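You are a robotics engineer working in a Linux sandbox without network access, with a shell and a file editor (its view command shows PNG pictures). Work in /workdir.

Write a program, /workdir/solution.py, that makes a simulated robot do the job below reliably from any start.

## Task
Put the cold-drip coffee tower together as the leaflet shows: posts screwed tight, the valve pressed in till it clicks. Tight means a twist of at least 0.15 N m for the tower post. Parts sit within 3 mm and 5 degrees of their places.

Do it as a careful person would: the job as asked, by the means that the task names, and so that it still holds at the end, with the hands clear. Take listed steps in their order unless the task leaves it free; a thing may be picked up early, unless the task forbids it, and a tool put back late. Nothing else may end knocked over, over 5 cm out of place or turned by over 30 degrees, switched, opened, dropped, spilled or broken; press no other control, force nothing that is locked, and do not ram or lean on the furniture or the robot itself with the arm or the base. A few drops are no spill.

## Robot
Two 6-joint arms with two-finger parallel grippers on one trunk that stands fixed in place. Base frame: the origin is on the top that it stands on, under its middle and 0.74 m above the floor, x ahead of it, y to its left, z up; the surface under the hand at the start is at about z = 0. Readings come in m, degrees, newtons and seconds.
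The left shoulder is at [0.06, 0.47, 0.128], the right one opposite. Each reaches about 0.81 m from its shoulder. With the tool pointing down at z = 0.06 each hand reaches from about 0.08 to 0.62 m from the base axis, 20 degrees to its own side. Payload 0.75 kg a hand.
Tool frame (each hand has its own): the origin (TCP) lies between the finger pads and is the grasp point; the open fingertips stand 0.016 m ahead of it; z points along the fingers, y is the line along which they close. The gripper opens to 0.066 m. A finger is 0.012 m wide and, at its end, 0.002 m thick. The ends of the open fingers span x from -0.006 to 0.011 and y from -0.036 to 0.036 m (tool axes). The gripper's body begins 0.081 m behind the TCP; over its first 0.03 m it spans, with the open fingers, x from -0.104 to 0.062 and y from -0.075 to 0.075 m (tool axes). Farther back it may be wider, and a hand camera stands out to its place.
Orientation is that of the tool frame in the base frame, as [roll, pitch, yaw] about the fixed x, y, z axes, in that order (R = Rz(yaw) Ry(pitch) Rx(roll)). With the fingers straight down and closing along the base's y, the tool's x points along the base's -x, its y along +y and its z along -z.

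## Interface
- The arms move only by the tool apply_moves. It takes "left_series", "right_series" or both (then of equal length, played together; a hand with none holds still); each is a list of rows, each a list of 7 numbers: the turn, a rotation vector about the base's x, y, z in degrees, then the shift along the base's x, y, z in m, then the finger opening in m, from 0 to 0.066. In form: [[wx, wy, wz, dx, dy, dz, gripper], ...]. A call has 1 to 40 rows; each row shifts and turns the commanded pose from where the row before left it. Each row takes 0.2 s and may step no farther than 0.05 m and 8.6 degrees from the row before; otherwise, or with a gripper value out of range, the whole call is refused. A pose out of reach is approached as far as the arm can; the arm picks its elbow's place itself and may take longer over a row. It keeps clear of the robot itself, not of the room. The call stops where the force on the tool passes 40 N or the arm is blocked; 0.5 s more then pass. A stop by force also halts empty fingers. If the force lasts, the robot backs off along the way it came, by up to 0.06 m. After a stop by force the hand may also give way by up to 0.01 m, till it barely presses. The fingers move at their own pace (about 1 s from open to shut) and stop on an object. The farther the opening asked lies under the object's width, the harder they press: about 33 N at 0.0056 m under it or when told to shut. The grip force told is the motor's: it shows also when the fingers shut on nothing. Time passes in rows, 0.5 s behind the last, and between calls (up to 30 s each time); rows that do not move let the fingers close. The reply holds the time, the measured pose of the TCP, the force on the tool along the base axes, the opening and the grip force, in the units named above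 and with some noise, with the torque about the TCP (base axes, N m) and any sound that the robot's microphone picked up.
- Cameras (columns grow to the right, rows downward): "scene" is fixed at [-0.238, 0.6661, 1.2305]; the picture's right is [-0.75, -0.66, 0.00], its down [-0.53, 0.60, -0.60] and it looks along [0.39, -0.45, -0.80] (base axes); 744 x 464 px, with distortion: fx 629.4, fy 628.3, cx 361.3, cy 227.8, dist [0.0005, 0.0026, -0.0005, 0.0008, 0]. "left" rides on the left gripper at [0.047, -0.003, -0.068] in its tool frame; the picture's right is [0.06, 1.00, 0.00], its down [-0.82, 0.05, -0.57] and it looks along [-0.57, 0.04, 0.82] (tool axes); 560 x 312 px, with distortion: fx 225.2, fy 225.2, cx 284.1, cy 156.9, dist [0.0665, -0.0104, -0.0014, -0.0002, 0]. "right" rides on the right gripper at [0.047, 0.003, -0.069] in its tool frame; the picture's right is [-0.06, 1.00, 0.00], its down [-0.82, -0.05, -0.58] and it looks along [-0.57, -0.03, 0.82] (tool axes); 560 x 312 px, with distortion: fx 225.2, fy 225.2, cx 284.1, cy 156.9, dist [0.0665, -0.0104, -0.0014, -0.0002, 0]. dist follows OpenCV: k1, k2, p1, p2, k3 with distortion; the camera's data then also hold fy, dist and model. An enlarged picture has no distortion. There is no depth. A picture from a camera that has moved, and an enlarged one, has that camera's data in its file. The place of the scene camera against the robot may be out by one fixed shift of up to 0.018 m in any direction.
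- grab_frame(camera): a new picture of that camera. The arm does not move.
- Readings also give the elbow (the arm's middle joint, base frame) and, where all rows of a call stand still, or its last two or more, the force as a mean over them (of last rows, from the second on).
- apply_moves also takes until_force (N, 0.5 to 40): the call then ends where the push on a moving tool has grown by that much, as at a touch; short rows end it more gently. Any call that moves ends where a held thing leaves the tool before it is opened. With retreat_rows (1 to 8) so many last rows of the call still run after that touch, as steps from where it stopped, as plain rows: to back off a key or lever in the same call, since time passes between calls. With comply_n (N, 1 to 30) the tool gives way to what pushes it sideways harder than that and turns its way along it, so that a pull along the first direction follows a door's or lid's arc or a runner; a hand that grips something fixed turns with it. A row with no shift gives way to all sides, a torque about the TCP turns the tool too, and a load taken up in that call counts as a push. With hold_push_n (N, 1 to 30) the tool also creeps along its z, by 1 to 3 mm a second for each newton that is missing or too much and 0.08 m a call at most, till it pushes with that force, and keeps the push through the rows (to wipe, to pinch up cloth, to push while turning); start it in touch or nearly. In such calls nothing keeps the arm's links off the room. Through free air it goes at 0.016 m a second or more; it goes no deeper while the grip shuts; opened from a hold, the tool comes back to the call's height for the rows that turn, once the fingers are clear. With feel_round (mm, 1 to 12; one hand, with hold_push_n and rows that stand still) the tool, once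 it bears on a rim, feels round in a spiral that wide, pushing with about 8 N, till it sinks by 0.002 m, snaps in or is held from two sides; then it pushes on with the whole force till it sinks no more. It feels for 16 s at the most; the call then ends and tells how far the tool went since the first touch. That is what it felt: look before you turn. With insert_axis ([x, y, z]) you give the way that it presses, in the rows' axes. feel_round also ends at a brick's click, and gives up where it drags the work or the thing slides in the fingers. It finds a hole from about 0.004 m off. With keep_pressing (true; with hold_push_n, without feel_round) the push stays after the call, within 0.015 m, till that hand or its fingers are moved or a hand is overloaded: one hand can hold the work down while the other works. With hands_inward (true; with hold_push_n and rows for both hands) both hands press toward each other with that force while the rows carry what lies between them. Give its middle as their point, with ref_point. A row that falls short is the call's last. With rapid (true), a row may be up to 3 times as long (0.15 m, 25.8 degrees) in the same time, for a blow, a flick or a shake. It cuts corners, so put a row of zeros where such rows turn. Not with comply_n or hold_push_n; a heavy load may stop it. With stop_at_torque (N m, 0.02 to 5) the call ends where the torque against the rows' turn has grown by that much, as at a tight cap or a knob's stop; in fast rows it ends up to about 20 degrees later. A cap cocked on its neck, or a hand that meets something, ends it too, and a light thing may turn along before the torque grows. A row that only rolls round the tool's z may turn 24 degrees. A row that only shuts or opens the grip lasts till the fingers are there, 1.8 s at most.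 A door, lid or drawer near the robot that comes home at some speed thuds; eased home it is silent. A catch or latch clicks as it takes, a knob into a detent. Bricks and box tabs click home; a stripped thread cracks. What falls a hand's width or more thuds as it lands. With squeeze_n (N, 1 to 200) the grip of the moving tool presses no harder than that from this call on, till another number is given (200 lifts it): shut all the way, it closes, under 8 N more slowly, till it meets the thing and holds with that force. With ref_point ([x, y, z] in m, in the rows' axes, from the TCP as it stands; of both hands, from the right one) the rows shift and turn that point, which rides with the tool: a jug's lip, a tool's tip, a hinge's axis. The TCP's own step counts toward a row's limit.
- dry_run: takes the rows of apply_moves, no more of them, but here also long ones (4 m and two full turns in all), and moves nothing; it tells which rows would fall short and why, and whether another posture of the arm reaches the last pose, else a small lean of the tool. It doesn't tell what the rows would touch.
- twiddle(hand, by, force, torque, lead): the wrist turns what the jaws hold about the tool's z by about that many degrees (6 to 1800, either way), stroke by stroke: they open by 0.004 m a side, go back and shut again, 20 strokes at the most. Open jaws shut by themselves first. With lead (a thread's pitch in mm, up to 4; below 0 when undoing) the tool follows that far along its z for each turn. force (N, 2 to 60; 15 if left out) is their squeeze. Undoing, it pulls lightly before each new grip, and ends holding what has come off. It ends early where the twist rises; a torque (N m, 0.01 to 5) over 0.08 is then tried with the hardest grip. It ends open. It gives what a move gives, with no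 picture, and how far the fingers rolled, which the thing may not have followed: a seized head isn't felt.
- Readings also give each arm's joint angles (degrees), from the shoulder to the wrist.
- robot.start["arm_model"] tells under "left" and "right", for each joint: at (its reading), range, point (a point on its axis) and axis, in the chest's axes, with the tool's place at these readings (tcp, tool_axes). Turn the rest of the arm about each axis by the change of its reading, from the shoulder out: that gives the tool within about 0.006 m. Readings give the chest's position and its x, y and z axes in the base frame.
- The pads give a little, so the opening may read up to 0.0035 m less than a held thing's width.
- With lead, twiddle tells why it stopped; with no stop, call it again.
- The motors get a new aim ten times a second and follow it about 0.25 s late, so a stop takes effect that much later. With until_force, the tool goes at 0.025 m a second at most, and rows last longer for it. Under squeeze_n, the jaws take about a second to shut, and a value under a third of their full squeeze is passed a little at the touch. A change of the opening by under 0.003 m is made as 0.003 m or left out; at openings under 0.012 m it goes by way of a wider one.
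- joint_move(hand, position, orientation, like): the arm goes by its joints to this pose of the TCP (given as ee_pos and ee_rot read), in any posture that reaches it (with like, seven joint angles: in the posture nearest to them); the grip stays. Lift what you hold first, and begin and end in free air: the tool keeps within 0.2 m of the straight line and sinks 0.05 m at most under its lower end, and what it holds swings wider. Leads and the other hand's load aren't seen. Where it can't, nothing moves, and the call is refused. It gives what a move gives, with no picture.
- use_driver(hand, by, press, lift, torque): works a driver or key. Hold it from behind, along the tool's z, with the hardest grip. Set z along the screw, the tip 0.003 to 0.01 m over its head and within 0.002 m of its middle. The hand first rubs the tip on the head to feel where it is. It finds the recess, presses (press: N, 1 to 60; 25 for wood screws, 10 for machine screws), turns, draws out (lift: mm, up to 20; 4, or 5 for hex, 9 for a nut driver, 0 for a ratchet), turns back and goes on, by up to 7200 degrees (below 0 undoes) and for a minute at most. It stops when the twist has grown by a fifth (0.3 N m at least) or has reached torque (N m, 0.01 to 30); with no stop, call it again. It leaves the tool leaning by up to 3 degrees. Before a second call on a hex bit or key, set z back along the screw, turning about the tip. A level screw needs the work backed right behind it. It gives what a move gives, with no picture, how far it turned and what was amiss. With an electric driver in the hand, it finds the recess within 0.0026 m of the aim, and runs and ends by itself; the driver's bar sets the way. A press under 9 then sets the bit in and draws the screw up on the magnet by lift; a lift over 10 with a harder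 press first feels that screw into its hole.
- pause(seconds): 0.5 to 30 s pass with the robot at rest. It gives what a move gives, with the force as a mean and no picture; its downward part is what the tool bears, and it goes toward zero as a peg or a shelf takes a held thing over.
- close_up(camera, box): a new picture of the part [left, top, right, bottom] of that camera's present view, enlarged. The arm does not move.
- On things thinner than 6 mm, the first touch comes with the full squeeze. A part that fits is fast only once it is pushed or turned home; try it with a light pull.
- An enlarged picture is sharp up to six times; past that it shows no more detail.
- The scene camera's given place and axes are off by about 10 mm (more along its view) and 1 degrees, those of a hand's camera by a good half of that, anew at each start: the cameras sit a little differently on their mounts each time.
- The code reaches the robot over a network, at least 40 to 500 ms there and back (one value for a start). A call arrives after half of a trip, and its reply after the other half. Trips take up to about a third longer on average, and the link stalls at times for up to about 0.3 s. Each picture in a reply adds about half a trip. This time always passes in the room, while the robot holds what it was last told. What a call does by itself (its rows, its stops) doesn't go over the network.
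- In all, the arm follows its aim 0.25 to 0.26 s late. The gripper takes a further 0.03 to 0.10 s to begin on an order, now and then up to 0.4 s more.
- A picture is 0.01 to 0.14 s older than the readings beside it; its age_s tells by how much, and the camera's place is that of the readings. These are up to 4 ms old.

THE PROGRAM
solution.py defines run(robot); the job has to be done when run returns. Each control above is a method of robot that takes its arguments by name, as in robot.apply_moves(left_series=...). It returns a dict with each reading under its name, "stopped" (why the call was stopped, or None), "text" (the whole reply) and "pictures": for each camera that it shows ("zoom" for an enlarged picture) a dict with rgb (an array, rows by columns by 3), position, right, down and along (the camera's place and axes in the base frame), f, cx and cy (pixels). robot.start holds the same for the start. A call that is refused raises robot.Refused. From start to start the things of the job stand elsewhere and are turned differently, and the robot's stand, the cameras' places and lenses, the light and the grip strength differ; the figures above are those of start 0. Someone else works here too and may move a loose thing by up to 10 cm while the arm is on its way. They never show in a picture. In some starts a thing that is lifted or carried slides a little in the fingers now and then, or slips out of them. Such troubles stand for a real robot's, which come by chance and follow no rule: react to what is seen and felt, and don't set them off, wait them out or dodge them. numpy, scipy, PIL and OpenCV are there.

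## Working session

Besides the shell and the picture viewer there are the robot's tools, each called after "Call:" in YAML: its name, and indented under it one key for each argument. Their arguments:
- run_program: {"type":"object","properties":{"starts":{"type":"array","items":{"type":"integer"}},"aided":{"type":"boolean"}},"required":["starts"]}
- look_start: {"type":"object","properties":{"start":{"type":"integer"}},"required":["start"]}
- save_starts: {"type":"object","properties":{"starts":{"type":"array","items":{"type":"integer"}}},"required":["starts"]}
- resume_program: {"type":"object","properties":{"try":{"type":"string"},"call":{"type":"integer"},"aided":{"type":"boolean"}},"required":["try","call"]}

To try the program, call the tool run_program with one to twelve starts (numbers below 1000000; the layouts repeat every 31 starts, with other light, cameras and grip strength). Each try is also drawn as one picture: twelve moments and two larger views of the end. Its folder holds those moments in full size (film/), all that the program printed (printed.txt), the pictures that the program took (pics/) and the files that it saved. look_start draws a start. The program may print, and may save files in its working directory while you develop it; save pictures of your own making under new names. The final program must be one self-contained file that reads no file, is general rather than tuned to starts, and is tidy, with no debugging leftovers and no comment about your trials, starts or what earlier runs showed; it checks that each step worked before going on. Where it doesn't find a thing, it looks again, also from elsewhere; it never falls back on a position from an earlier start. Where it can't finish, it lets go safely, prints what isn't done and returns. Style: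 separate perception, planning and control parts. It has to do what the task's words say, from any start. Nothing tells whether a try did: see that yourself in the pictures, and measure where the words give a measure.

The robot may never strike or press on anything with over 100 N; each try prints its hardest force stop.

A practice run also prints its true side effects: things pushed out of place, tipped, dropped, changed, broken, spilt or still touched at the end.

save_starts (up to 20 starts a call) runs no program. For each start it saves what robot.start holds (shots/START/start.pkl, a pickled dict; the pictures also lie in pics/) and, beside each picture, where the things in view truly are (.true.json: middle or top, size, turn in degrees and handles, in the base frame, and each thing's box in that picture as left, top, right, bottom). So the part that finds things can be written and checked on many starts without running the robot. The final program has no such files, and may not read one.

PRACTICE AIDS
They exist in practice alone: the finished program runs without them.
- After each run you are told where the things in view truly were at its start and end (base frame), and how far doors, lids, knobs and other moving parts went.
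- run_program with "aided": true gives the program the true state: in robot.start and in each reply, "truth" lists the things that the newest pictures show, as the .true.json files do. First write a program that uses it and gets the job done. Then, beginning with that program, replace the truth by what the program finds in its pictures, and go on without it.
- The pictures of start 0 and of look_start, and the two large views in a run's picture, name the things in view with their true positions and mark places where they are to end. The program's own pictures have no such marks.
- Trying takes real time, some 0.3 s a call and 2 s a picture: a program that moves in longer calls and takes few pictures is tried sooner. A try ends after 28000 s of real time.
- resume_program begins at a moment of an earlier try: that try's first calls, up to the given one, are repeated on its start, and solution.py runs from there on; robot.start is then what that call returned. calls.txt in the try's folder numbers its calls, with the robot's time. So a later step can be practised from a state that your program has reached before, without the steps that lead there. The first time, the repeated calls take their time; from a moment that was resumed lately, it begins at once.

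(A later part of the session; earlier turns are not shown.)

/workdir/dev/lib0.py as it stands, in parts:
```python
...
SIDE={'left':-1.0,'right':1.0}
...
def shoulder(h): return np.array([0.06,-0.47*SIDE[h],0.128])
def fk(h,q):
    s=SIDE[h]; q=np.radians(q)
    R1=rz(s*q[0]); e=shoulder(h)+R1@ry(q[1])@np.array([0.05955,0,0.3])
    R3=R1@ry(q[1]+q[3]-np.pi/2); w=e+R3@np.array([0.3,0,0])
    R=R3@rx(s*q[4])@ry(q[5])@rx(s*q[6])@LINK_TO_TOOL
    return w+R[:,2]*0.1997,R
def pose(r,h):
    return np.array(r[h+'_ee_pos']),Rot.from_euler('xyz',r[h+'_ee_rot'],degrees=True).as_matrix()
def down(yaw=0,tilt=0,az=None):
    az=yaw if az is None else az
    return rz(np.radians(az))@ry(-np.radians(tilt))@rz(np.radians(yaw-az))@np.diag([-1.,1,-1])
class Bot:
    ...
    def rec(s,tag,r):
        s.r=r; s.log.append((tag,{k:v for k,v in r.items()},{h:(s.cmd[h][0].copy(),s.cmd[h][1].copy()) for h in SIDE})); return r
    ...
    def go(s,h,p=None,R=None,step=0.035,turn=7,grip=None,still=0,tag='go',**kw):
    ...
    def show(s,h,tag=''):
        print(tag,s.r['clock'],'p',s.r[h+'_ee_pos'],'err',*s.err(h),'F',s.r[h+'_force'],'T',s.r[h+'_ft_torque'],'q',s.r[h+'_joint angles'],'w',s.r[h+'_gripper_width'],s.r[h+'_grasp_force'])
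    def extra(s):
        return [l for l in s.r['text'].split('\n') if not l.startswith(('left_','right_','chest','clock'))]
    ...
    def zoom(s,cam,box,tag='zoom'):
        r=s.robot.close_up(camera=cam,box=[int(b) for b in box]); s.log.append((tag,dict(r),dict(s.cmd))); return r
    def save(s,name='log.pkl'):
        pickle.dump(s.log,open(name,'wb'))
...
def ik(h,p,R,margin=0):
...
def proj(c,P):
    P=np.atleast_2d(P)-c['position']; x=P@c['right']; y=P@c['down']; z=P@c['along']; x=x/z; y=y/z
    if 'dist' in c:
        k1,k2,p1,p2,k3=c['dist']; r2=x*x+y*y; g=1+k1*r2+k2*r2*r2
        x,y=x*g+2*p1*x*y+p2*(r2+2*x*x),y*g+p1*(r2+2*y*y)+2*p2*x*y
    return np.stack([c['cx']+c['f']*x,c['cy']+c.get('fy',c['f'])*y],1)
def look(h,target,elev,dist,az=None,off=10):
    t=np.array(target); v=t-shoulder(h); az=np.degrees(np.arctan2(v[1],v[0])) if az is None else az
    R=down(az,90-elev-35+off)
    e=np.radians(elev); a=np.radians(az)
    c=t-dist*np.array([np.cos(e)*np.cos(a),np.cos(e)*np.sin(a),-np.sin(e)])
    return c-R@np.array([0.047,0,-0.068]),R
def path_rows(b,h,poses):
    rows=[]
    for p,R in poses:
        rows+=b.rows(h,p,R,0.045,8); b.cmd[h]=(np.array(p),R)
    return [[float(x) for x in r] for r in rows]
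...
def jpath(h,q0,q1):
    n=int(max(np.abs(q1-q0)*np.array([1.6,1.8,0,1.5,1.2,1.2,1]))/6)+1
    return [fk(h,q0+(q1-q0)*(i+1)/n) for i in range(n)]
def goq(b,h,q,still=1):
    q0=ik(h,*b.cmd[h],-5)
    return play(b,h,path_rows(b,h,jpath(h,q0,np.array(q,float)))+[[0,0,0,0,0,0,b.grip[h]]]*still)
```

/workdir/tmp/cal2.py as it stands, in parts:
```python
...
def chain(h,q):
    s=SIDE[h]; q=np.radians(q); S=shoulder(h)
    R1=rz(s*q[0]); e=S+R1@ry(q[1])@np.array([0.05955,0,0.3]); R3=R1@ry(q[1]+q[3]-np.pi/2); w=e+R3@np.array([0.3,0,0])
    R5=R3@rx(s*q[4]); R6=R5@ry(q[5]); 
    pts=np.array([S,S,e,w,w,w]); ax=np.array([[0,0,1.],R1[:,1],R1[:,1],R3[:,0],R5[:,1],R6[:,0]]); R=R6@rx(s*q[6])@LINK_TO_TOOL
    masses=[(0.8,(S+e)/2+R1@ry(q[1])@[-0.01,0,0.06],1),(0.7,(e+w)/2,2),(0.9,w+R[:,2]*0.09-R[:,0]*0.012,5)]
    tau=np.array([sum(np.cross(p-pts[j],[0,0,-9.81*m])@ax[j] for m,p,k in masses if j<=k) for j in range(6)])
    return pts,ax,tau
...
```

Call:
run_program:
  starts: [14,18]
  aided: true

```text
start 14: the program ran to its end; ended at 157 s after 130 calls; force stops 1, the hardest at 40 N; side effects: none; picture: runs/007_start14/film.png
truly, at the start (base frame, m): coffee tower base middle [0.237, -0.08, 0.073], turned -88.0 degrees; coffee carafe middle [0.366, 0.122, 0.036], turned -28.0 degrees; carafe funnel middle [0.383, -0.121, 0.01], turned 171.0 degrees; dark tower shelf middle [0.163, 0.237, 0.013], turned 82.0 degrees; pale tower shelf middle [0.363, 0.321, 0.018], turned -85.0 degrees; grounds cup middle [0.306, -0.309, 0.037], turned 179.0 degrees; filter stone middle [0.219, -0.338, 0.022], turned 166.0 degrees; sprinkler dish middle [0.515, -0.432, 0.01], turned 110.0 degrees; water flask middle [0.498, -0.212, 0.04], turned -59.0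 degrees; flask lid middle [0.287, -0.429, 0.014], turned -59.0 degrees; tower post middle [0.108, -0.15, 0.05], turned -105.0 degrees; tower post middle [0.195, -0.244, 0.05], turned -106.0 degrees; tower post middle [0.206, -0.406, 0.05], turned -55.0 degrees; drip valve middle [0.606, -0.209, 0.02], turned 130.0 degrees; leaflet middle [0.591, 0.178, 0.133], turned -86.0 degrees
truly, at the end (base frame, m): coffee tower base middle [0.228, -0.032, 0.073], turned -57.0 degrees; coffee carafe middle [0.366, 0.122, 0.036], turned -28.0 degrees; carafe funnel middle [0.383, -0.121, 0.01], turned 171.0 degrees; dark tower shelf middle [0.163, 0.237, 0.013], turned 82.0 degrees; pale tower shelf middle [0.363, 0.321, 0.018], turned -85.0 degrees; grounds cup middle [0.306, -0.309, 0.037], turned 179.0 degrees; filter stone middle [0.219, -0.338, 0.022], turned 166.0 degrees; sprinkler dish middle [0.515, -0.432, 0.01], turned 110.0 degrees; water flask middle [0.498, -0.212, 0.04], turned -59.0 degrees; flask lid middle [0.287, -0.429, 0.014], turned -59.0 degrees; tower post middle [0.108, -0.15, 0.05], turned -105.0 degrees; tower post middle [0.195, -0.244, 0.05], turned -106.0 degrees; tower post middle [0.206, -0.406, 0.05], turned -55.0 degrees; drip valve middle [0.606, -0.209, 0.02], turned 130.0 degrees; leaflet middle [0.591, 0.178, 0.133], turned -86.0 degrees
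["left joints allow a turn about the tool's z of: [200.0, -140.0]", "right joints allow a turn about the tool's z of: [140.0, -200.0]", 'stops so far: 1, the hardest at 40 N', 'stopped in row 1 (right hand): the force on the tool passed its limit at 40 N (the readings are from after the stop) (hand on the other arm); the commanded pose is now the measured one']
grip 140.9 p [0.2872, -0.0691, 0.0945] err [ 66.2 -60.6   9.5] [ 2.39 -8.21 -2.7 ] F [9.3, -2.7, 7.2] T [-0.01, 0.3, 0.11] q [63.2, 19.7, 0.0, 89.4, -7.0, 65.4, -1.5] w 0.0224 32.7
drag 142.6 p [0.2871, -0.0418, 0.0927] err [ 66.1 -65.3   7.7] [ 2.24 -7.96 -3.08] F [6.0, -13.1, 1.8] T [0.52, 0.54, 0.22] q [64.7, 24.5, 0.0, 82.2, -6.8, 68.2, 0.0] w 0.0198 32.8
drag 144.3 p [0.2888, -0.0087, 0.0929] err [ 67.8 -64.2   7.9] [ 2.5  -7.85 -3.19] F [5.6, -11.8, 0.4] T [0.6, 0.71, 0.29] q [66.1, 30.5, 0.0, 72.1, -6.6, 72.2, 1.0] w 0.0173 32.8
STOP go stopped in row 5 (right hand): the held thing left the tool; the commanded pose is now the measured one []
drag 146.3 p [0.2896, 0.0228, 0.091] err [ 68.6 -64.7   6. ] [ 2.31 -8.09 -2.89] F [2.5, 5.8, 1.5] T [-0.18, 0.04, -0.01] q [67.5, 37.2, 0.0, 60.9, -6.9, 76.9, 1.6] w 0.0 25.8
drag 148.0 p [0.2927, 0.0533, 0.0963] err [ 71.7 -66.2  11.3] [ 2.69 -8.23 -2.82] F [-4.8, -12.2, -2.4] T [0.13, -0.12, 0.07] q [68.4, 44.8, 0.0, 46.2, -6.9, 83.7, 1.6] w 0.0 25.6
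drag 149.7 p [0.2554, 0.0535, 0.0753] err [ 69.4 -66.   -9.7] [ 0.73 -7.47 -2.8 ] F [4.0, 13.2, 0.7] T [-0.14, 0.1, -0.01] q [72.0, 43.6, 0.0, 52.2, -7.0, 81.4, 5.6] w 0.0 24.9
drag 151.5 p [0.2211, 0.0536, 0.078] err [ 70.1 -65.9  -7. ] [ 0.66 -7.66 -2.8 ] F [3.7, 12.6, 0.3] T [-0.17, 0.11, 0.01] q [75.5, 40.9, 0.0, 56.7, -7.4, 80.1, 9.4] w 0.0 25.0
drag 153.1 p [0.1944, 0.0537, 0.0852] err [ 78.4 -65.8   0.2] [ 1.64 -8.69 -3.  ] F [7.1, 14.6, 3.9] T [-0.39, 0.31, 0.03] q [78.7, 38.3, 0.0, 60.2, -8.4, 78.5, 13.1] w 0.0 25.1

start 18: the program ran to its end; ended at 127 s after 118 calls; force stops 1, the hardest at 40 N; side effects: none; picture: runs/007_start18/film.png
truly, at the start (base frame, m): coffee tower base middle [0.324, -0.035, 0.073], turned 98.0 degrees; coffee carafe middle [0.373, 0.165, 0.036], turned 50.0 degrees; carafe funnel middle [0.131, 0.159, 0.01], turned 159.0 degrees; dark tower shelf middle [0.281, 0.432, 0.009], turned 93.0 degrees; pale tower shelf middle [0.42, 0.341, 0.018], turned -93.0 degrees; grounds cup middle [0.311, -0.325, 0.037], turned 168.0 degrees; filter stone middle [0.167, -0.204, 0.022], turned -129.0 degrees; sprinkler dish middle [0.374, -0.471, 0.01], turned -1.0 degrees; water flask middle [0.522, -0.012, 0.04], turned -157.0 degrees; flask lid middle [0.458, -0.49, 0.014], turned 157.0 degrees; tower post middle [0.339, -0.238, 0.05], turned -56.0 degrees; tower post middle [0.383, -0.317, 0.05], turned -51.0 degrees; tower post middle [0.262, -0.239, 0.05], turned -85.0 degrees; drip valve middle [0.543, -0.374, 0.02], turned 103.0 degrees
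truly, at the end (base frame, m): coffee tower base middle [0.324, -0.035, 0.073], turned 98.0 degrees; coffee carafe middle [0.373, 0.165, 0.036], turned 50.0 degrees; carafe funnel middle [0.131, 0.159, 0.01], turned 159.0 degrees; dark tower shelf middle [0.281, 0.432, 0.009], turned 93.0 degrees; pale tower shelf middle [0.42, 0.341, 0.018], turned -93.0 degrees; grounds cup middle [0.311, -0.325, 0.037], turned 168.0 degrees; filter stone middle [0.167, -0.204, 0.022], turned -129.0 degrees; sprinkler dish middle [0.374, -0.471, 0.01], turned -1.0 degrees; water flask middle [0.522, -0.012, 0.04], turned -157.0 degrees; flask lid middle [0.458, -0.49, 0.014], turned 157.0 degrees; tower post middle [0.339, -0.238, 0.05], turned -56.0 degrees; tower post middle [0.383, -0.317, 0.05], turned -51.0 degrees; tower post middle [0.262, -0.239, 0.05], turned -85.0 degrees; drip valve middle [0.543, -0.374, 0.02], turned 103.0 degrees; leaflet middle [0.654, 0.29, 0.133], turned -90.0 degrees
["left joints allow a turn about the tool's z of: [200.0, -140.0]", "right joints allow a turn about the tool's z of: [140.0, -200.0]", 'stops so far: 1, the hardest at 40 N', 'stopped in row 1 (left hand): the force on the tool passed its limit at 40 N (the readings are from after the stop) (hand on the other arm); the commanded pose is now the measured one']
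```

```bash
cd /workdir; cat > tmp/fr.py <<'EOF'
import sys; sys.path.insert(0,'dev'); sys.path.insert(0,'tmp')
from lib0 import *; from cal2 import chain
import cv2
I=[0,1,3,4,5,6]
img=np.full((1000,1800,3),255,np.uint8)
for ri,run in enumerate(['007_start14','007_start18']):
  L=pickle.load(open(f'runs/{run}/log.pkl','rb'))
  for hi,h in enumerate(SIDE):
    E=[];Tq=[];G=[]
    for k in range(3):
      S=[(ik(h,*c[h],-5)[I],np.array(r[h+'_joint angles'])[I],r) for t,r,c in L if t==f'p{k}']
      C=np.array([s[0] for s in S]); Q=np.array([s[1] for s in S])
      for c,q,r in S:
        pts,ax,tau=chain(h,r[h+'_joint angles']); p=np.array(r[h+'_ee_pos']); J=np.vstack([np.cross(ax,p-pts).T,ax.T]); Tq.append(J.T@np.r_[r[h+'_force'],r[h+'_ft_torque']]); E.append(np.r_[(q-c)*np.array([SIDE[h],1,1,SIDE[h],1,SIDE[h]]),k])
      for j in range(6):
        x0,y0=j*300+150,(ri*2+hi)*250+125
        P=np.stack([x0+(C[:,j]-C[2+1,j])*28,y0-(Q[:,j]-C[:,j])*45],1).astype(np.int32)
        cv2.line(img,(x0-140,y0),(x0+140,y0),(0,0,0)); [cv2.line(img,(x0-140,y0+s*45),(x0+140,y0+s*45),(220,220,220)) for s in (-2,-1,1,2)]
        col=[(255,0,0),(0,160,0),(0,0,255)][k]; cv2.polylines(img,[P[:31]],False,col,1,cv2.LINE_AA); [cv2.circle(img,tuple(map(int,p)),3,col) for p in P[31:]]
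    E=np.array(E); Tq=np.array(Tq)
    print(run,h,'K Nm/deg',[np.round(np.linalg.lstsq(np.c_[E[:,j],np.eye(3)[E[:,6].astype(int)]],Tq[:,j],rcond=None)[0],2).tolist() for j in range(6)])
cv2.imwrite('tmp/a.png',img)
EOF
python3 tmp/fr.py
```

```text
007_start14 left K Nm/deg [[1.51, 0.08, -6.91, -16.98], [0.31, 0.0, 0.07, -2.02], [1.28, 0.28, -1.22, 18.46], [0.59, 0.0, -2.12, 7.0], [0.59, -0.13, 0.63, -6.9], [0.02, -0.0, 0.02, -0.26]]
007_start14 right K Nm/deg [[1.38, -0.11, 6.02, 15.48], [0.03, 0.05, -0.76, 0.06], [1.96, 0.08, -1.54, 29.43], [0.62, -0.06, 2.4, -7.44], [1.58, -0.38, -0.85, -18.59], [0.06, -0.0, -0.02, 0.83]]
007_start18 left K Nm/deg [[-0.19, 0.26, 3.56, 2.2], [0.06, -0.01, -0.5, -0.21], [1.07, 1.72, -1.72, 18.99], [0.23, 0.36, -0.21, 2.59], [1.21, -2.08, -0.52, -16.17], [0.02, -0.02, -0.01, -0.26]]
007_start18 right K Nm/deg [[0.08, 0.0, -1.51, 0.9], [0.34, -0.09, 0.05, -2.55], [0.46, -0.07, -0.92, 8.66], [0.27, -0.13, 0.68, -3.4], [1.65, -0.38, 0.72, -22.24], [0.01, 0.0, -0.04, 0.13]]
```

View /workdir/tmp/a.png

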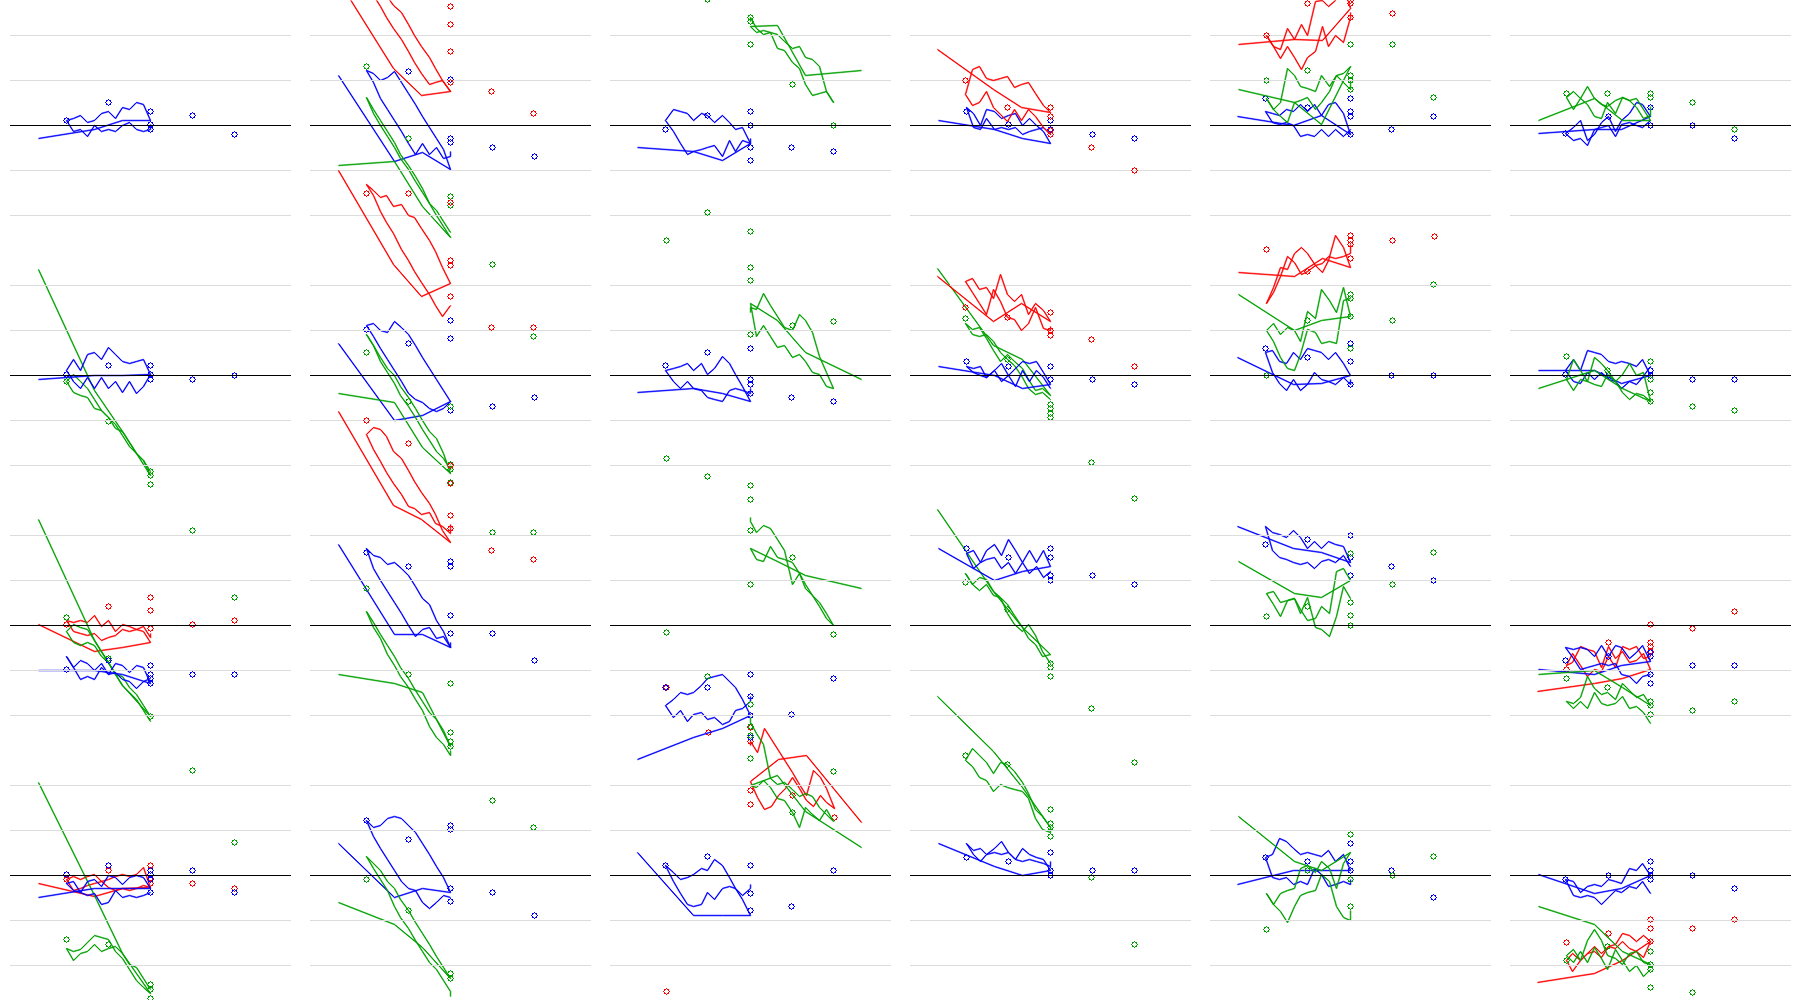

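```bash
cd /workdir; cat > dev/e4.py <<'EOF'
def run(robot):
    b=Bot(robot)
    def both(qs,still=0,tag='j'):
        rows={h:path_rows(b,h,jpath(h,ik(h,*b.cmd[h],-5),np.array(qs[h],float))) for h in SIDE}
        n=max(len(r) for r in rows.values())+still
        r=b.rec(tag,robot.apply_moves(**{h+'_series':rows[h]+[[0,0,0,0,0,0,0.066]]*(n-len(rows[h])) for h in SIDE}))
        if r['stopped'] or 'reach' in r['text']: print(b.extra())
    for h in SIDE:
        p,R=fk(h,[10,-25,0,100,0,100,0]); b.cmd[h]=(p,R)
        b.rec('jm',robot.joint_move(hand=h,position=p.tolist(),orientation=Rot.from_matrix(R).as_euler('xyz',degrees=True).tolist())); b.show(h,'jm'); print(b.extra())
    for k,(ql,qr) in enumerate((([20,-10,0,90,0,100,0],[20,-10,0,90,0,100,0]),([70,30,0,45,20,70,30],[15,30,0,45,20,70,30]))):
        sg=np.array([1,1,0,1 if k==0 else -1,1,1,1.]); Q=lambda a:{'left':ql+a*sg,'right':qr+a*sg}
        both(Q(-5),2,f'p{k}')
        for a in [-2,0,0,0]+list(np.arange(1,11)*0.1)+[1,1,1]+list(1-np.arange(1,33)*0.125)+[-3]*6+list(-3+np.arange(1,13)*0.25):
            both(Q(a),0,f'p{k}')
        for a in (3,0,-3,0,3,0,-3,0): both(Q(a),2,f'p{k}')
    b.save()
EOF
cat dev/lib0.py dev/e4.py > solution.py
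cat > tmp/fr.py <<'EOF'
import sys; sys.path.insert(0,'dev'); sys.path.insert(0,'tmp')
from lib0 import *; from cal2 import chain
import cv2
I=[0,1,3,4,5,6]
img=np.full((1200,1800,3),255,np.uint8)
for ri,run in enumerate(sys.argv[1:]):
  L=pickle.load(open(f'runs/{run}/log.pkl','rb'))
  for hi,h in enumerate(SIDE):
    E=[];Tq=[];G=[]
    for k in range(2):
      S=[(ik(h,*c[h],-5)[I],(ik(h,*pose(r,h),-5)[I]+np.array(r[h+'_joint angles'])[I])/2,r) for t,r,c in L if t==f'p{k}']
      C=np.array([s[0] for s in S]); Q=np.array([s[1] for s in S])
      for c,q,r in S:
        pts,ax,tau=chain(h,r[h+'_joint angles']); p=np.array(r[h+'_ee_pos']); J=np.vstack([np.cross(ax,p-pts).T,ax.T]); Tq.append(J.T@np.r_[r[h+'_force'],r[h+'_ft_torque']]); E.append(np.r_[(q-c)*np.array([SIDE[h],1,1,SIDE[h],1,SIDE[h]]),k])
      for j in range(6):
        x0,y0=j*300+150,(ri*2+hi)*300+150
        P=np.stack([x0+(C[:,j]-C[2,j])*45,y0-(Q[:,j]-C[:,j])*70],1).astype(np.int32)
        cv2.line(img,(x0-140,y0),(x0+140,y0),(0,0,0)); [cv2.line(img,(x0-140,y0+s*70),(x0+140,y0+s*70),(220,220,220)) for s in (-2,-1,1,2)]
        col=[(255,0,0),(0,0,255)][k]; cv2.polylines(img,[P[1:-8]],False,col,1,cv2.LINE_AA); [cv2.circle(img,tuple(map(int,p)),3,col) for p in P[-8:]]
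    E=np.array(E); Tq=np.array(Tq)
    print(run,h,'K Nm/deg',[np.round(np.linalg.lstsq(np.c_[E[:,j],np.eye(2)[E[:,6].astype(int)]],Tq[:,j],rcond=None)[0],2).tolist() for j in range(6)])
cv2.imwrite('tmp/a.png',img)
EOF
```

```text
(no output)
```

Call:
run_program:
  starts: [14,0]

```text
start 14: the program ran to its end; ended at 155 s after 154 calls; force stops 0; side effects: none; picture: runs/008_start14/film.png
truly, at the start (base frame, m): coffee tower base middle [0.237, -0.08, 0.073], turned -88.0 degrees; coffee carafe middle [0.366, 0.122, 0.036], turned -28.0 degrees; carafe funnel middle [0.383, -0.121, 0.01], turned 171.0 degrees; dark tower shelf middle [0.163, 0.237, 0.013], turned 82.0 degrees; pale tower shelf middle [0.363, 0.321, 0.018], turned -85.0 degrees; grounds cup middle [0.306, -0.309, 0.037], turned 179.0 degrees; filter stone middle [0.219, -0.338, 0.022], turned 166.0 degrees; sprinkler dish middle [0.515, -0.432, 0.01], turned 110.0 degrees; water flask middle [0.498, -0.212, 0.04], turned -59.0 degrees; flask lid middle [0.287, -0.429, 0.014], turned -59.0 degrees; tower post middle [0.108, -0.15, 0.05], turned -105.0 degrees; tower post middle [0.195, -0.244, 0.05], turned -106.0 degrees; tower post middle [0.206, -0.406, 0.05], turned -55.0 degrees; drip valve middle [0.606, -0.209, 0.02], turned 130.0 degrees; leaflet middle [0.591, 0.178, 0.133], turned -86.0 degrees
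truly, at the end (base frame, m): coffee tower base middle [0.237, -0.08, 0.073], turned -88.0 degrees; coffee carafe middle [0.366, 0.122, 0.036], turned -28.0 degrees; dark tower shelf middle [0.163, 0.237, 0.013], turned 82.0 degrees; pale tower shelf middle [0.363, 0.321, 0.018], turned -85.0 degrees; grounds cup middle [0.306, -0.309, 0.037], turned 179.0 degrees; filter stone middle [0.219, -0.338, 0.022], turned 166.0 degrees; water flask middle [0.498, -0.212, 0.04], turned -59.0 degrees; flask lid middle [0.287, -0.429, 0.014], turned -59.0 degrees; tower post middle [0.108, -0.15, 0.05], turned -105.0 degrees; tower post middle [0.195, -0.244, 0.05], turned -106.0 degrees; tower post middle [0.206, -0.406, 0.05], turned -55.0 degrees; drip valve middle [0.606, -0.209, 0.02], turned 130.0 degrees
jm 1.3 p [0.2952, 0.4304, 0.2993] err [ 4.4  1.1 -4.5] [0.16 1.5  0.39] F [5.0, -0.8, 3.7] T [0.09, 0.07, -0.03] q [9.5, -23.5, 0.0, 99.6, 0.1, 100.4, -0.2] w 0.0659 0.0
[]
jm 2.5 p [0.2946, -0.4295, 0.2996] err [ 3.8 -0.2 -4.2] [-0.21  1.18 -0.3 ] F [5.0, -0.3, 3.5] T [-0.02, 0.17, 0.0] q [9.9, -23.7, 0.0, 99.8, 0.0, 100.2, 0.1] w 0.0659 0.0
[]

start 0: the program ran to its end; ended at 164 s after 154 calls; force stops 0; side effects: none; picture: runs/008_start0/film.png
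truly, at the start (base frame, m): coffee tower base middle [0.187, -0.078, 0.073], turned 87.0 degrees; coffee carafe middle [0.338, 0.053, 0.036], turned 118.0 degrees; carafe funnel middle [0.009, 0.15, 0.01], turned -9.0 degrees; dark tower shelf middle [0.23, 0.29, 0.018], turned -90.0 degrees; pale tower shelf middle [0.368, 0.373, 0.015], turned 77.0 degrees; grounds cup middle [0.511, -0.364, 0.037], turned -118.0 degrees; filter stone middle [0.259, -0.37, 0.022], turned -27.0 degrees; sprinkler dish middle [0.423, -0.497, 0.01], turned -168.0 degrees; water flask middle [0.219, -0.476, 0.04], turned -95.0 degrees; flask lid middle [0.509, -0.139, 0.014], turned 76.0 degrees; tower post middle [0.105, -0.206, 0.05], turned -84.0 degrees; tower post middle [0.284, -0.24, 0.05], turned -70.0 degrees; tower post middle [0.164, -0.241, 0.05], turned -111.0 degrees; drip valve middle [0.403, -0.062, 0.02], turned 23.0 degrees; leaflet middle [0.556, 0.289, 0.133], turned -91.0 degrees
truly, at the end (base frame, m): coffee tower base middle [0.187, -0.078, 0.073], turned 87.0 degrees; coffee carafe middle [0.338, 0.053, 0.036], turned 118.0 degrees; carafe funnel middle [0.009, 0.15, 0.01], turned -9.0 degrees; dark tower shelf middle [0.23, 0.29, 0.018], turned -90.0 degrees; pale tower shelf middle [0.368, 0.373, 0.015], turned 77.0 degrees; grounds cup middle [0.511, -0.364, 0.037], turned -118.0 degrees; filter stone middle [0.259, -0.37, 0.022], turned -27.0 degrees; sprinkler dish middle [0.423, -0.497, 0.01], turned -168.0 degrees; water flask middle [0.219, -0.476, 0.04], turned -95.0 degrees; flask lid middle [0.509, -0.139, 0.014], turned 76.0 degrees; tower post middle [0.105, -0.206, 0.05], turned -84.0 degrees; tower post middle [0.284, -0.24, 0.05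], turned -70.0 degrees; tower post middle [0.164, -0.241, 0.05], turned -111.0 degrees; drip valve middle [0.403, -0.062, 0.02], turned 23.0 degrees
jm 2.0 p [0.294, 0.4278, 0.2992] err [ 3.2 -1.5 -4.6] [0.24 1.38 0.1 ] F [4.6, -0.8, 4.5] T [0.03, 0.16, 0.01] q [10.3, -23.7, 0.0, 99.8, 0.0, 100.3, 0.3] w 0.066 0.1
[]
jm 3.5 p [0.2954, -0.4275, 0.2994] err [ 4.6  1.8 -4.4] [-0.29  1.07  0.09] F [5.3, 0.4, 3.6] T [0.04, -0.17, -0.04] q [10.4, -23.6, 0.0, 99.7, -0.1, 100.0, 0.2] w 0.066 0.0
[]
```

```bash
cd /workdir; python3 tmp/fr.py 008_start14 008_start0
```

```text
008_start14 left K Nm/deg [[-0.19, 0.01, 0.01], [0.18, -0.0, -0.09], [1.14, -0.17, 0.03], [0.4, 0.03, 0.09], [0.15, -0.08, -0.24], [0.02, -0.0, -0.0]]
008_start14 right K Nm/deg [[-0.83, 0.01, -0.13], [0.1, 0.1, 0.1], [1.77, -0.39, 0.33], [0.42, 0.0, -0.07], [-0.52, 0.04, 0.21], [0.03, 0.0, 0.01]]
008_start0 left K Nm/deg [[-0.22, -0.02, 0.04], [0.16, 0.02, -0.04], [0.71, -0.13, -0.0], [0.3, 0.0, 0.08], [-0.3, -0.05, 0.03], [0.01, -0.0, -0.0]]
008_start0 right K Nm/deg [[-0.37, 0.01, 0.02], [0.16, 0.06, 0.15], [2.01, -0.32, 0.84], [0.37, 0.0, -0.06], [-0.08, -0.03, 0.19], [0.04, 0.01, 0.0]]
```

View /workdir/tmp/a.png

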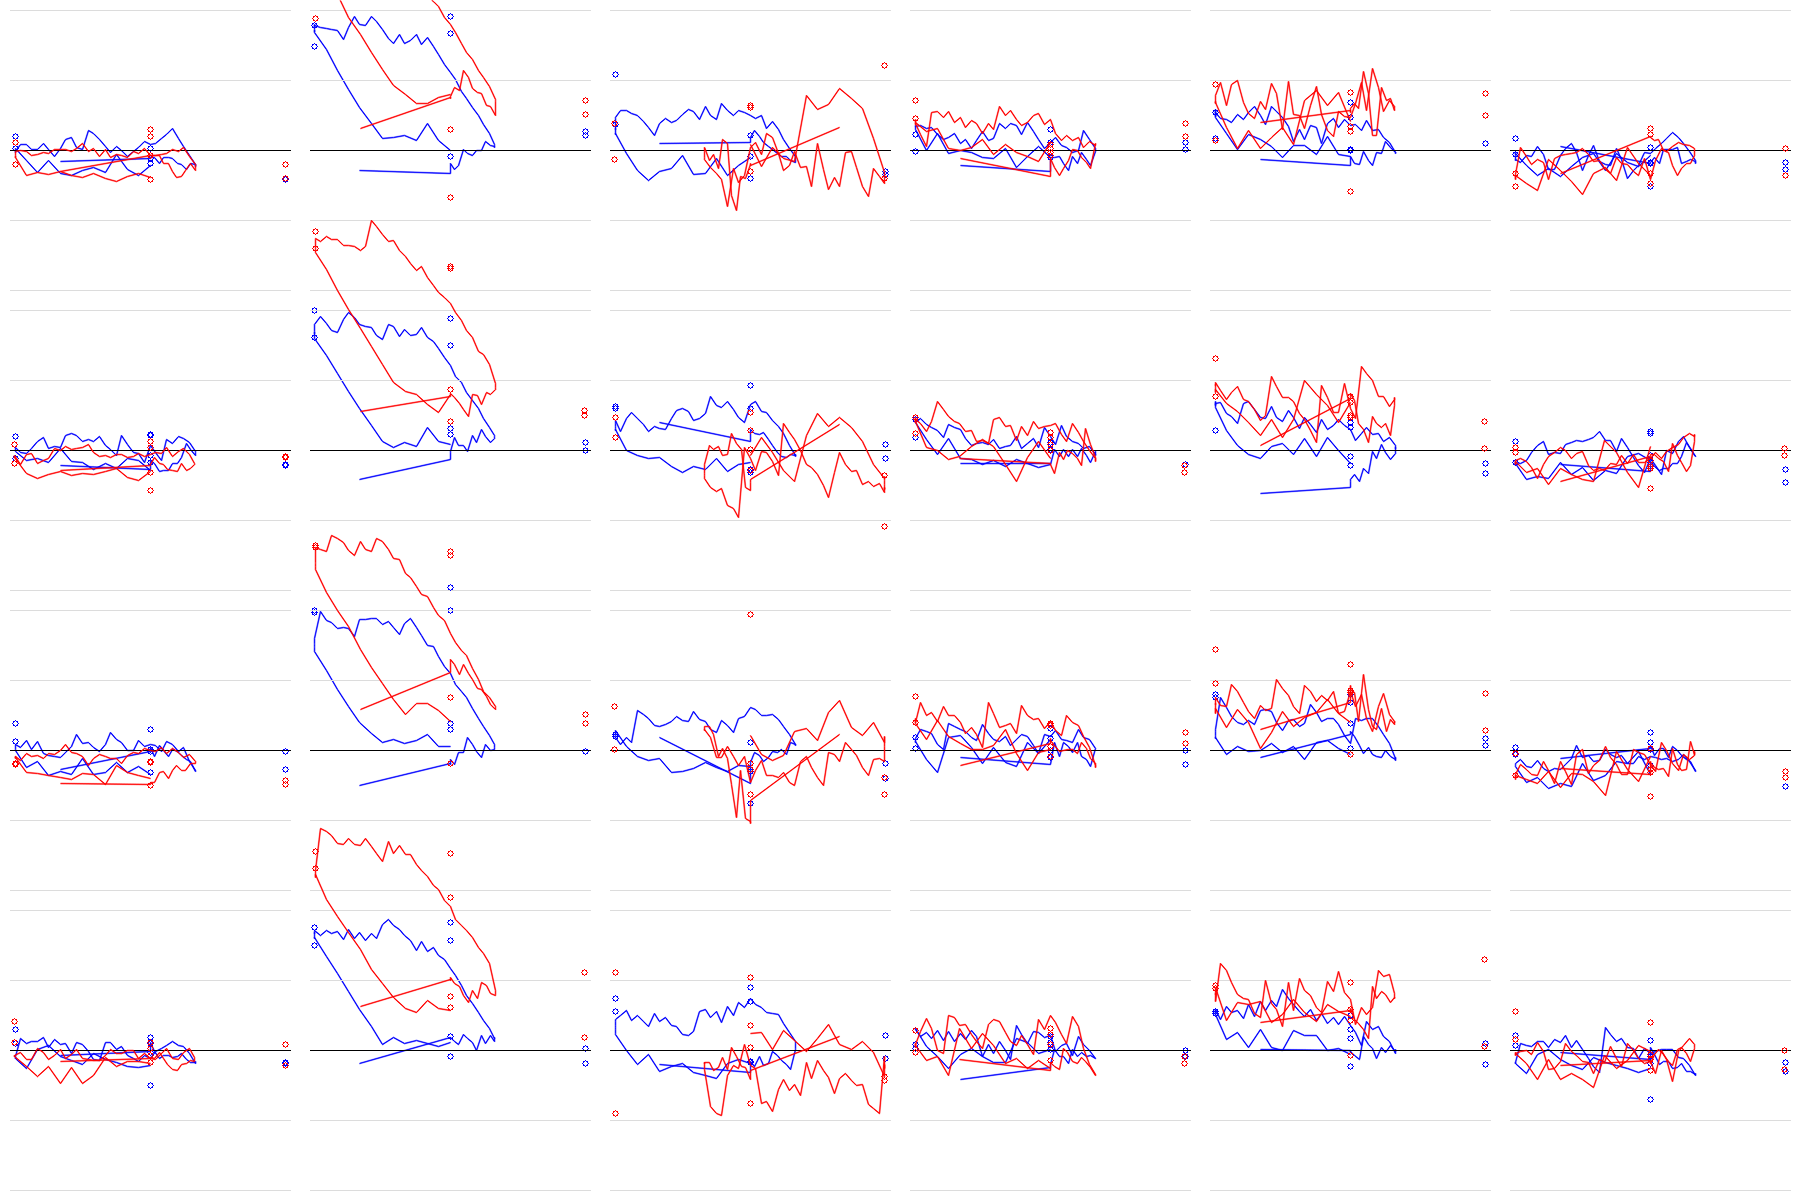

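```bash
cd /workdir; cat > tmp/fr2.py <<'EOF'
import sys; sys.path.insert(0,'dev'); sys.path.insert(0,'tmp')
from lib0 import *
np.set_printoptions(linewidth=200,suppress=True,precision=2)
I=[0,1,3,4,5,6]
L=pickle.load(open('runs/008_start14/log.pkl','rb')); h='left'
S=[(c[h],r) for t,r,c in L if t=='p1']
for k,(c,r) in enumerate(S[:58]):
    if 18<k<36: continue
    q=np.array(r[h+'_joint angles'])[I]; qc=ik(h,*c,-5)[I]; p,R=pose(r,h)
    print(k,round(qc[0]-70,2),q,(p-c[0])*1000,np.array(r[h+'_force']),r[h+'_ft_torque'])
EOF
python3 tmp/fr2.py
```

```text
0 -5.0 [64.6 25.8 50.2 15.2 65.6 24.4] [  3.82   0.74 -10.35] [-3.8  8.8 -3.6] [0.21, -0.02, -0.04]
1 -2.0 [67.7 28.3 47.3 17.9 68.4 27.6] [ 3.1   1.6  -6.54] [-4.  11.2 -4.7] [-0.09, -0.11, 0.05]
2 0.0 [69.9 30.8 44.7 19.6 70.6 30.2] [ 1.69 -0.05 -7.83] [-4.1 10.1 -4.3] [-0.1, -0.12, 0.08]
3 0.0 [69.9 30.8 44.7 19.9 70.6 30.2] [ 0.99 -0.35 -7.73] [-3.3  7.2 -3.6] [-0.13, -0.07, 0.07]
4 0.0 [69.9 30.8 44.7 19.9 70.7 30.2] [ 0.99 -0.45 -7.73] [-3.5  5.9 -2.9] [-0.11, -0.06, 0.05]
5 0.1 [70.  31.  44.5 19.9 70.8 30.2] [ 1.71 -0.7  -7.89] [-1.8  4.  -1.3] [0.04, 0.0, -0.05]
6 0.2 [70.1 31.  44.5 19.9 70.8 30.3] [ 2.14 -0.75 -7.75] [-1.6  4.1 -0.4] [0.1, 0.05, -0.02]
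7 0.3 [70.1 31.4 43.9 20.  71.4 30.3] [ 2.47 -0.4  -8.22] [-2.8 10.1 -3.7] [-0.09, -0.07, 0.06]
8 0.4 [70.2 31.4 44.  20.3 71.2 30.3] [ 2.6  -0.76 -8.18] [ 1.7 -2.9  3.1] [0.16, 0.03, -0.05]
9 0.5 [70.2 31.4 44.5 20.5 70.8 30.3] [  3.63  -0.83 -10.55] [ 2.  -4.4  3.2] [0.12, 0.05, -0.08]
10 0.6 [70.2 31.4 44.6 20.6 70.8 30.2] [ 4.47 -0.39 -9.91] [-0.7  0.8  0.7] [-0.09, -0.06, 0.08]
11 0.7 [70.3 31.5 44.1 20.6 71.6 30.4] [ 3.7   0.83 -8.18] [-3.3  9.1 -4.6] [-0.07, -0.06, 0.05]
12 0.8 [70.5 31.5 44.  20.6 71.6 30.6] [ 3.04  1.06 -7.85] [-2.6  9.4 -3.9] [-0.1, -0.04, 0.04]
13 0.9 [70.7 31.5 44.  20.6 71.6 30.7] [ 2.28  0.78 -7.11] [-0.9  4.3 -0.4] [0.14, 0.01, -0.09]
14 1.0 [70.7 31.5 44.  21.1 71.6 30.9] [ 2.22  0.89 -6.68] [-3.2  6.4 -2. ] [-0.06, -0.05, 0.05]
15 1.0 [70.7 31.7 44.  21.1 71.6 31. ] [ 2.22  0.39 -7.98] [-2.2  8.9 -4. ] [-0.06, -0.06, 0.04]
16 1.0 [70.7 31.7 43.9 21.1 71.6 31. ] [ 2.22  0.29 -7.88] [-2.7  9.1 -3.9] [-0.03, -0.04, 0.04]
17 1.0 [70.8 31.7 43.9 21.1 71.6 31. ] [ 2.12  0.19 -7.88] [-3.8  8.  -3.4] [-0.03, -0.02, 0.05]
18 0.88 [70.8 31.8 43.9 21.  71.6 30.9] [ 0.84 -0.53 -8.52] [ 0.3 -0.9  2.4] [0.12, 0.09, -0.07]
36 -1.38 [68.6 31.6 45.9 19.  69.6 28.5] [  0.81  -5.65 -29.27] [-1.3  0.4 -3.6] [-0.11, -0.04, 0.06]
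37 -1.5 [68.6 31.2 46.6 18.8 68.8 28.5] [  0.78  -6.09 -30.02] [ 2.4 -7.9  1.1] [-0.03, 0.0, -0.01]
38 -1.62 [68.4 31.2 46.3 18.8 69.2 28.3] [  0.46  -5.53 -29.37] [-1.5  2.  -3.9] [-0.12, -0.03, 0.05]
39 -1.75 [68.2 31.2 46.2 18.7 69.2 28.2] [  0.53  -5.88 -28.43] [ 2.3 -6.1  2.4] [0.09, 0.03, -0.02]
40 -1.88 [68.1 31.2 46.5 18.5 68.7 28. ] [  1.22  -6.84 -30.48] [ 2.2 -7.6  0.5] [-0.08, 0.01, 0.01]
41 -2.0 [68.  31.1 46.5 18.5 68.7 27.9] [  0.9   -7.1  -30.74] [ 1.7 -7.3  1.2] [-0.09, -0.05, 0.06]
42 -2.12 [67.9 30.6 47.2 18.3 68.3 27.7] [  1.29  -6.06 -29.3 ] [ 2.1 -4.8 -0.6] [-0.09, -0.02, 0.01]
43 -2.25 [67.7 30.6 47.2 18.3 68.3 27.3] [  1.07  -5.83 -29.95] [  4.6 -11.6   4.3] [0.12, 0.05, -0.02]
44 -2.38 [67.6 30.5 47.2 18.1 68.3 27.4] [  1.17  -6.31 -30.21] [ 1.2 -3.2 -2.3] [-0.14, -0.01, 0.0]
45 -2.5 [67.4 30.5 47.  18.1 68.5 27.3] [  0.66  -6.09 -29.67] [ 2.6 -6.6  1.3] [0.08, 0.05, -0.02]
46 -2.62 [67.3 30.5 47.  17.9 68.3 27.1] [  1.46  -6.58 -29.73] [  3.2 -10.1   3.1] [-0.01, 0.06, -0.06]
47 -2.75 [67.2 30.1 47.5 17.3 67.9 27.1] [  2.06  -5.78 -29.09] [ 1.4 -3.5 -1.9] [-0.11, -0.08, 0.06]
48 -2.88 [67.1 30.  47.5 17.4 68.1 27.1] [  1.16  -5.48 -29.44] [ 0.5 -2.3 -1.7] [-0.08, -0.09, 0.04]
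49 -3.0 [67.  30.  47.5 17.4 67.8 26.6] [  1.57  -6.29 -29.01] [  4.  -11.1   4. ] [0.19, 0.02, -0.03]
50 -3.0 [67.  30.  47.5 17.4 67.8 26.6] [  1.67  -6.19 -28.91] [  4.  -10.6   4. ] [0.13, 0.04, -0.04]
51 -3.0 [66.9 29.9 47.6 17.4 67.7 26.6] [  1.77  -6.09 -28.71] [  5.  -11.8   3.6] [0.15, 0.04, -0.03]
52 -3.0 [66.9 29.9 47.6 17.4 67.7 26.6] [  1.77  -5.99 -28.51] [  4.4 -10.3   3.1] [0.11, 0.02, 0.01]
53 -3.0 [66.9 29.9 47.6 17.4 67.7 26.6] [  2.07  -6.09 -28.51] [  4.3 -10.1   3.2] [0.09, 0.04, -0.03]
54 -3.0 [66.9 29.8 47.6 17.4 67.7 26.6] [  2.07  -5.99 -28.31] [ 3.2 -8.5  2.7] [0.1, 0.01, -0.02]
55 -3.0 [66.9 29.8 47.7 17.4 67.7 26.6] [  2.17  -5.89 -28.11] [ 3.7 -7.9  2.9] [0.1, 0.06, -0.02]
56 -2.75 [66.9 29.8 47.9 17.5 67.6 26.8] [  4.96  -4.38 -27.89] [  4.5 -10.2   4.7] [0.09, -0.02, 0.02]
57 -2.5 [67.2 29.7 48.1 17.8 67.5 26.9] [  4.56  -3.89 -27.67] [ 1.4 -4.4 -0.3] [-0.09, -0.08, 0.04]
```

```bash
cd /workdir; cat > dev/e5.py <<'EOF'
OFF={'left':np.array([0.92,0.47,0,-0.63,-1.79,-0.56,1.23]),'right':np.array([-0.75,-0.12,0,-0.16,0.93,0.5,1.51])}
def true_pose(b,h):
    return fk(h,ik(h,*pose(b.r,h),-5)+OFF[h])
def servo(b,h,p,R,n=8,tol=0.001):
    for i in range(n):
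        pt,Rt=true_pose(b,h); e=np.array(p)-pt
        if np.linalg.norm(e)<tol and i>0: break
        b.go(h,b.cmd[h][0]+e,Rot.from_rotvec(Rot.from_matrix(R@Rt.T).as_rotvec()*(0.6 if np.linalg.norm(e)<0.02 else 1)).as_matrix()@b.cmd[h][1],step=0.015)
    return np.round((np.array(p)-true_pose(b,h)[0])*1000,1),i
def run(robot):
    b=Bot(robot); T={t['name']:t for t in robot.start['truth']}
    for h in SIDE:
        p,R=fk(h,[10,-25,0,100,0,100,0]); b.cmd[h]=(p,R)
        b.rec('jm',robot.joint_move(hand=h,position=p.tolist(),orientation=Rot.from_matrix(R).as_euler('xyz',degrees=True).tolist()))
    show=np.array([0.36,-0.13,0.25]); Rs=down(48,20)
    p,R=look('left',show+[0,0,-0.02],-2,0.24,-75,off=12); print(ik('left',p,R)); goq(b,'left',ik('left',p,R),2)
    def shot(tag,h='left',c=show+[0,0,-0.02],s=45):
        u=proj(dict(position=b.cmd['left'][0]+b.cmd['left'][1]@[0.047,-0.003,-0.068],right=b.cmd['left'][1]@[.06,1,0],down=b.cmd['left'][1]@[-.82,.05,-.57],along=b.cmd['left'][1]@[-.57,.04,.82],f=225,cx=284,cy=157),c)[0]
        b.zoom('left',[u[0]-1.8*s,u[1]-s,u[0]+1.8*s,u[1]+s],tag)
    for yaw in (15,105,-75,60):
        goq(b,'right',ik('right',[0.36,-0.2,0.17],down(yaw)),2); b.zoom('left',[60,0,500,245],'gripper'); b.zoom('scene',[0,0,744,464],'gripper')
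        if yaw==-75:
            b.go('right',grip=0.02,still=4); b.zoom('left',[60,0,500,245],'gripper'); b.go('right',grip=0.066,still=4)
    for name,z,tilt,az,s in (('carafe funnel',0.021,10,None,32),('water flask',0.081,15,None,62),('grounds cup',0.072,10,None,62),('sprinkler dish',0.021,10,None,32),('flask lid',0.029,0,None,32),('filter stone',0.045,0,None,40),('drip valve',0.04,25,None,40),('tower post',0.075,0,None,70)):
        c=np.array(T[name]['centre']); v=c-shoulder('right'); az=np.degrees(np.arctan2(v[1],v[0])); R=down(az,tilt); g=np.array([c[0],c[1],z])-0.009*R[:,2]*(tilt>0)+[0,0,-0.008*(tilt>0)]; h='right'
        if name=='tower post': g[2]=0.075
        b.go(h,[*b.cmd[h][0][:2],0.22]); goq(b,h,ik(h,[*g[:2],0.2],R))
        print(name,servo(b,h,g+[0,0,0.03],R),servo(b,h,g+[0,0,0.015],R),servo(b,h,g,R))
        b.zoom(h,[0,0,560,312],'open '+name)
        b.go(h,grip=0.0,still=1,squeeze_n=200); b.show(h,'grip'); b.go(h,b.cmd[h][0]+[0,0,0.17],step=0.02); b.zoom(h,[0,0,560,312],'held '+name)
        goq(b,h,ik(h,show,down(48,tilt)),2); pt=true_pose(b,h)[0]; shot(name,c=pt+[0,0,c[2]-g[2]+0.004],s=s); print([t for t in b.log[-1][1]['truth'] if t['name']==name][-1:],pt)
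        goq(b,h,ik(h,[*g[:2],0.2],R)); servo(b,h,g+[0,0,0.02],R); print(servo(b,h,g+[0,0,-0.0005],R,3))
        b.go(h,grip=0.066,still=1); b.go(h,b.cmd[h][0]+[0,0,0.1],step=0.02)
    b.save()
EOF
cat dev/lib0.py dev/e5.py > solution.py; python3 -c "
exec(open('solution.py').read())
show=np.array([0.36,-0.13,0.25])
p,R=look('left',show+[0,0,-0.02],-2,0.24,-75,off=12); print(p,ik('left',p,R))
for yaw in (15,105,-75,60): print(ik('right',[0.36,-0.2,0.17],down(yaw)))
for t in (0,10,25): print(ik('right',show,down(48,t)))
print(ik('right',[0.6,-0.21,0.2],down(25,25)),ik('right',[0.498,-0.21,0.25],down(25,15)))
"
```

```text
[0.31871136 0.02409128 0.24113338] [ 51.630779     0.44837277   0.         112.05582705  89.5262075
  21.7354672  -98.29235054]
[41.9872125   9.2458882   0.         89.34904435  0.         81.40506744
 26.9872125 ]
[ 41.9872125    9.2458882    0.          89.34904435   0.
  81.40506744 -63.0127875 ]
[ 41.9872125    9.2458882    0.          89.34904435   0.
  81.40506744 116.9872125 ]
[ 41.9872125    9.2458882    0.          89.34904435   0.
  81.40506744 -18.0127875 ]
[ 48.57633437  20.24088693   0.          58.06061813   0.
 101.69849493   0.57633437]
[48.62406035 12.10773934  0.         70.64792202 -0.10849026 87.24492476
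  0.61979497]
[48.708136    1.82658228  0.         87.21076014 -0.32767656 65.96468224
  0.77525878]
[25.82630901 34.05474241  0.         48.70946782 -0.36668176 72.23841287
  0.86075975] [31.33524049 21.03846067  0.         58.15041353 -1.64076395 85.90030978
  6.23837318]
```

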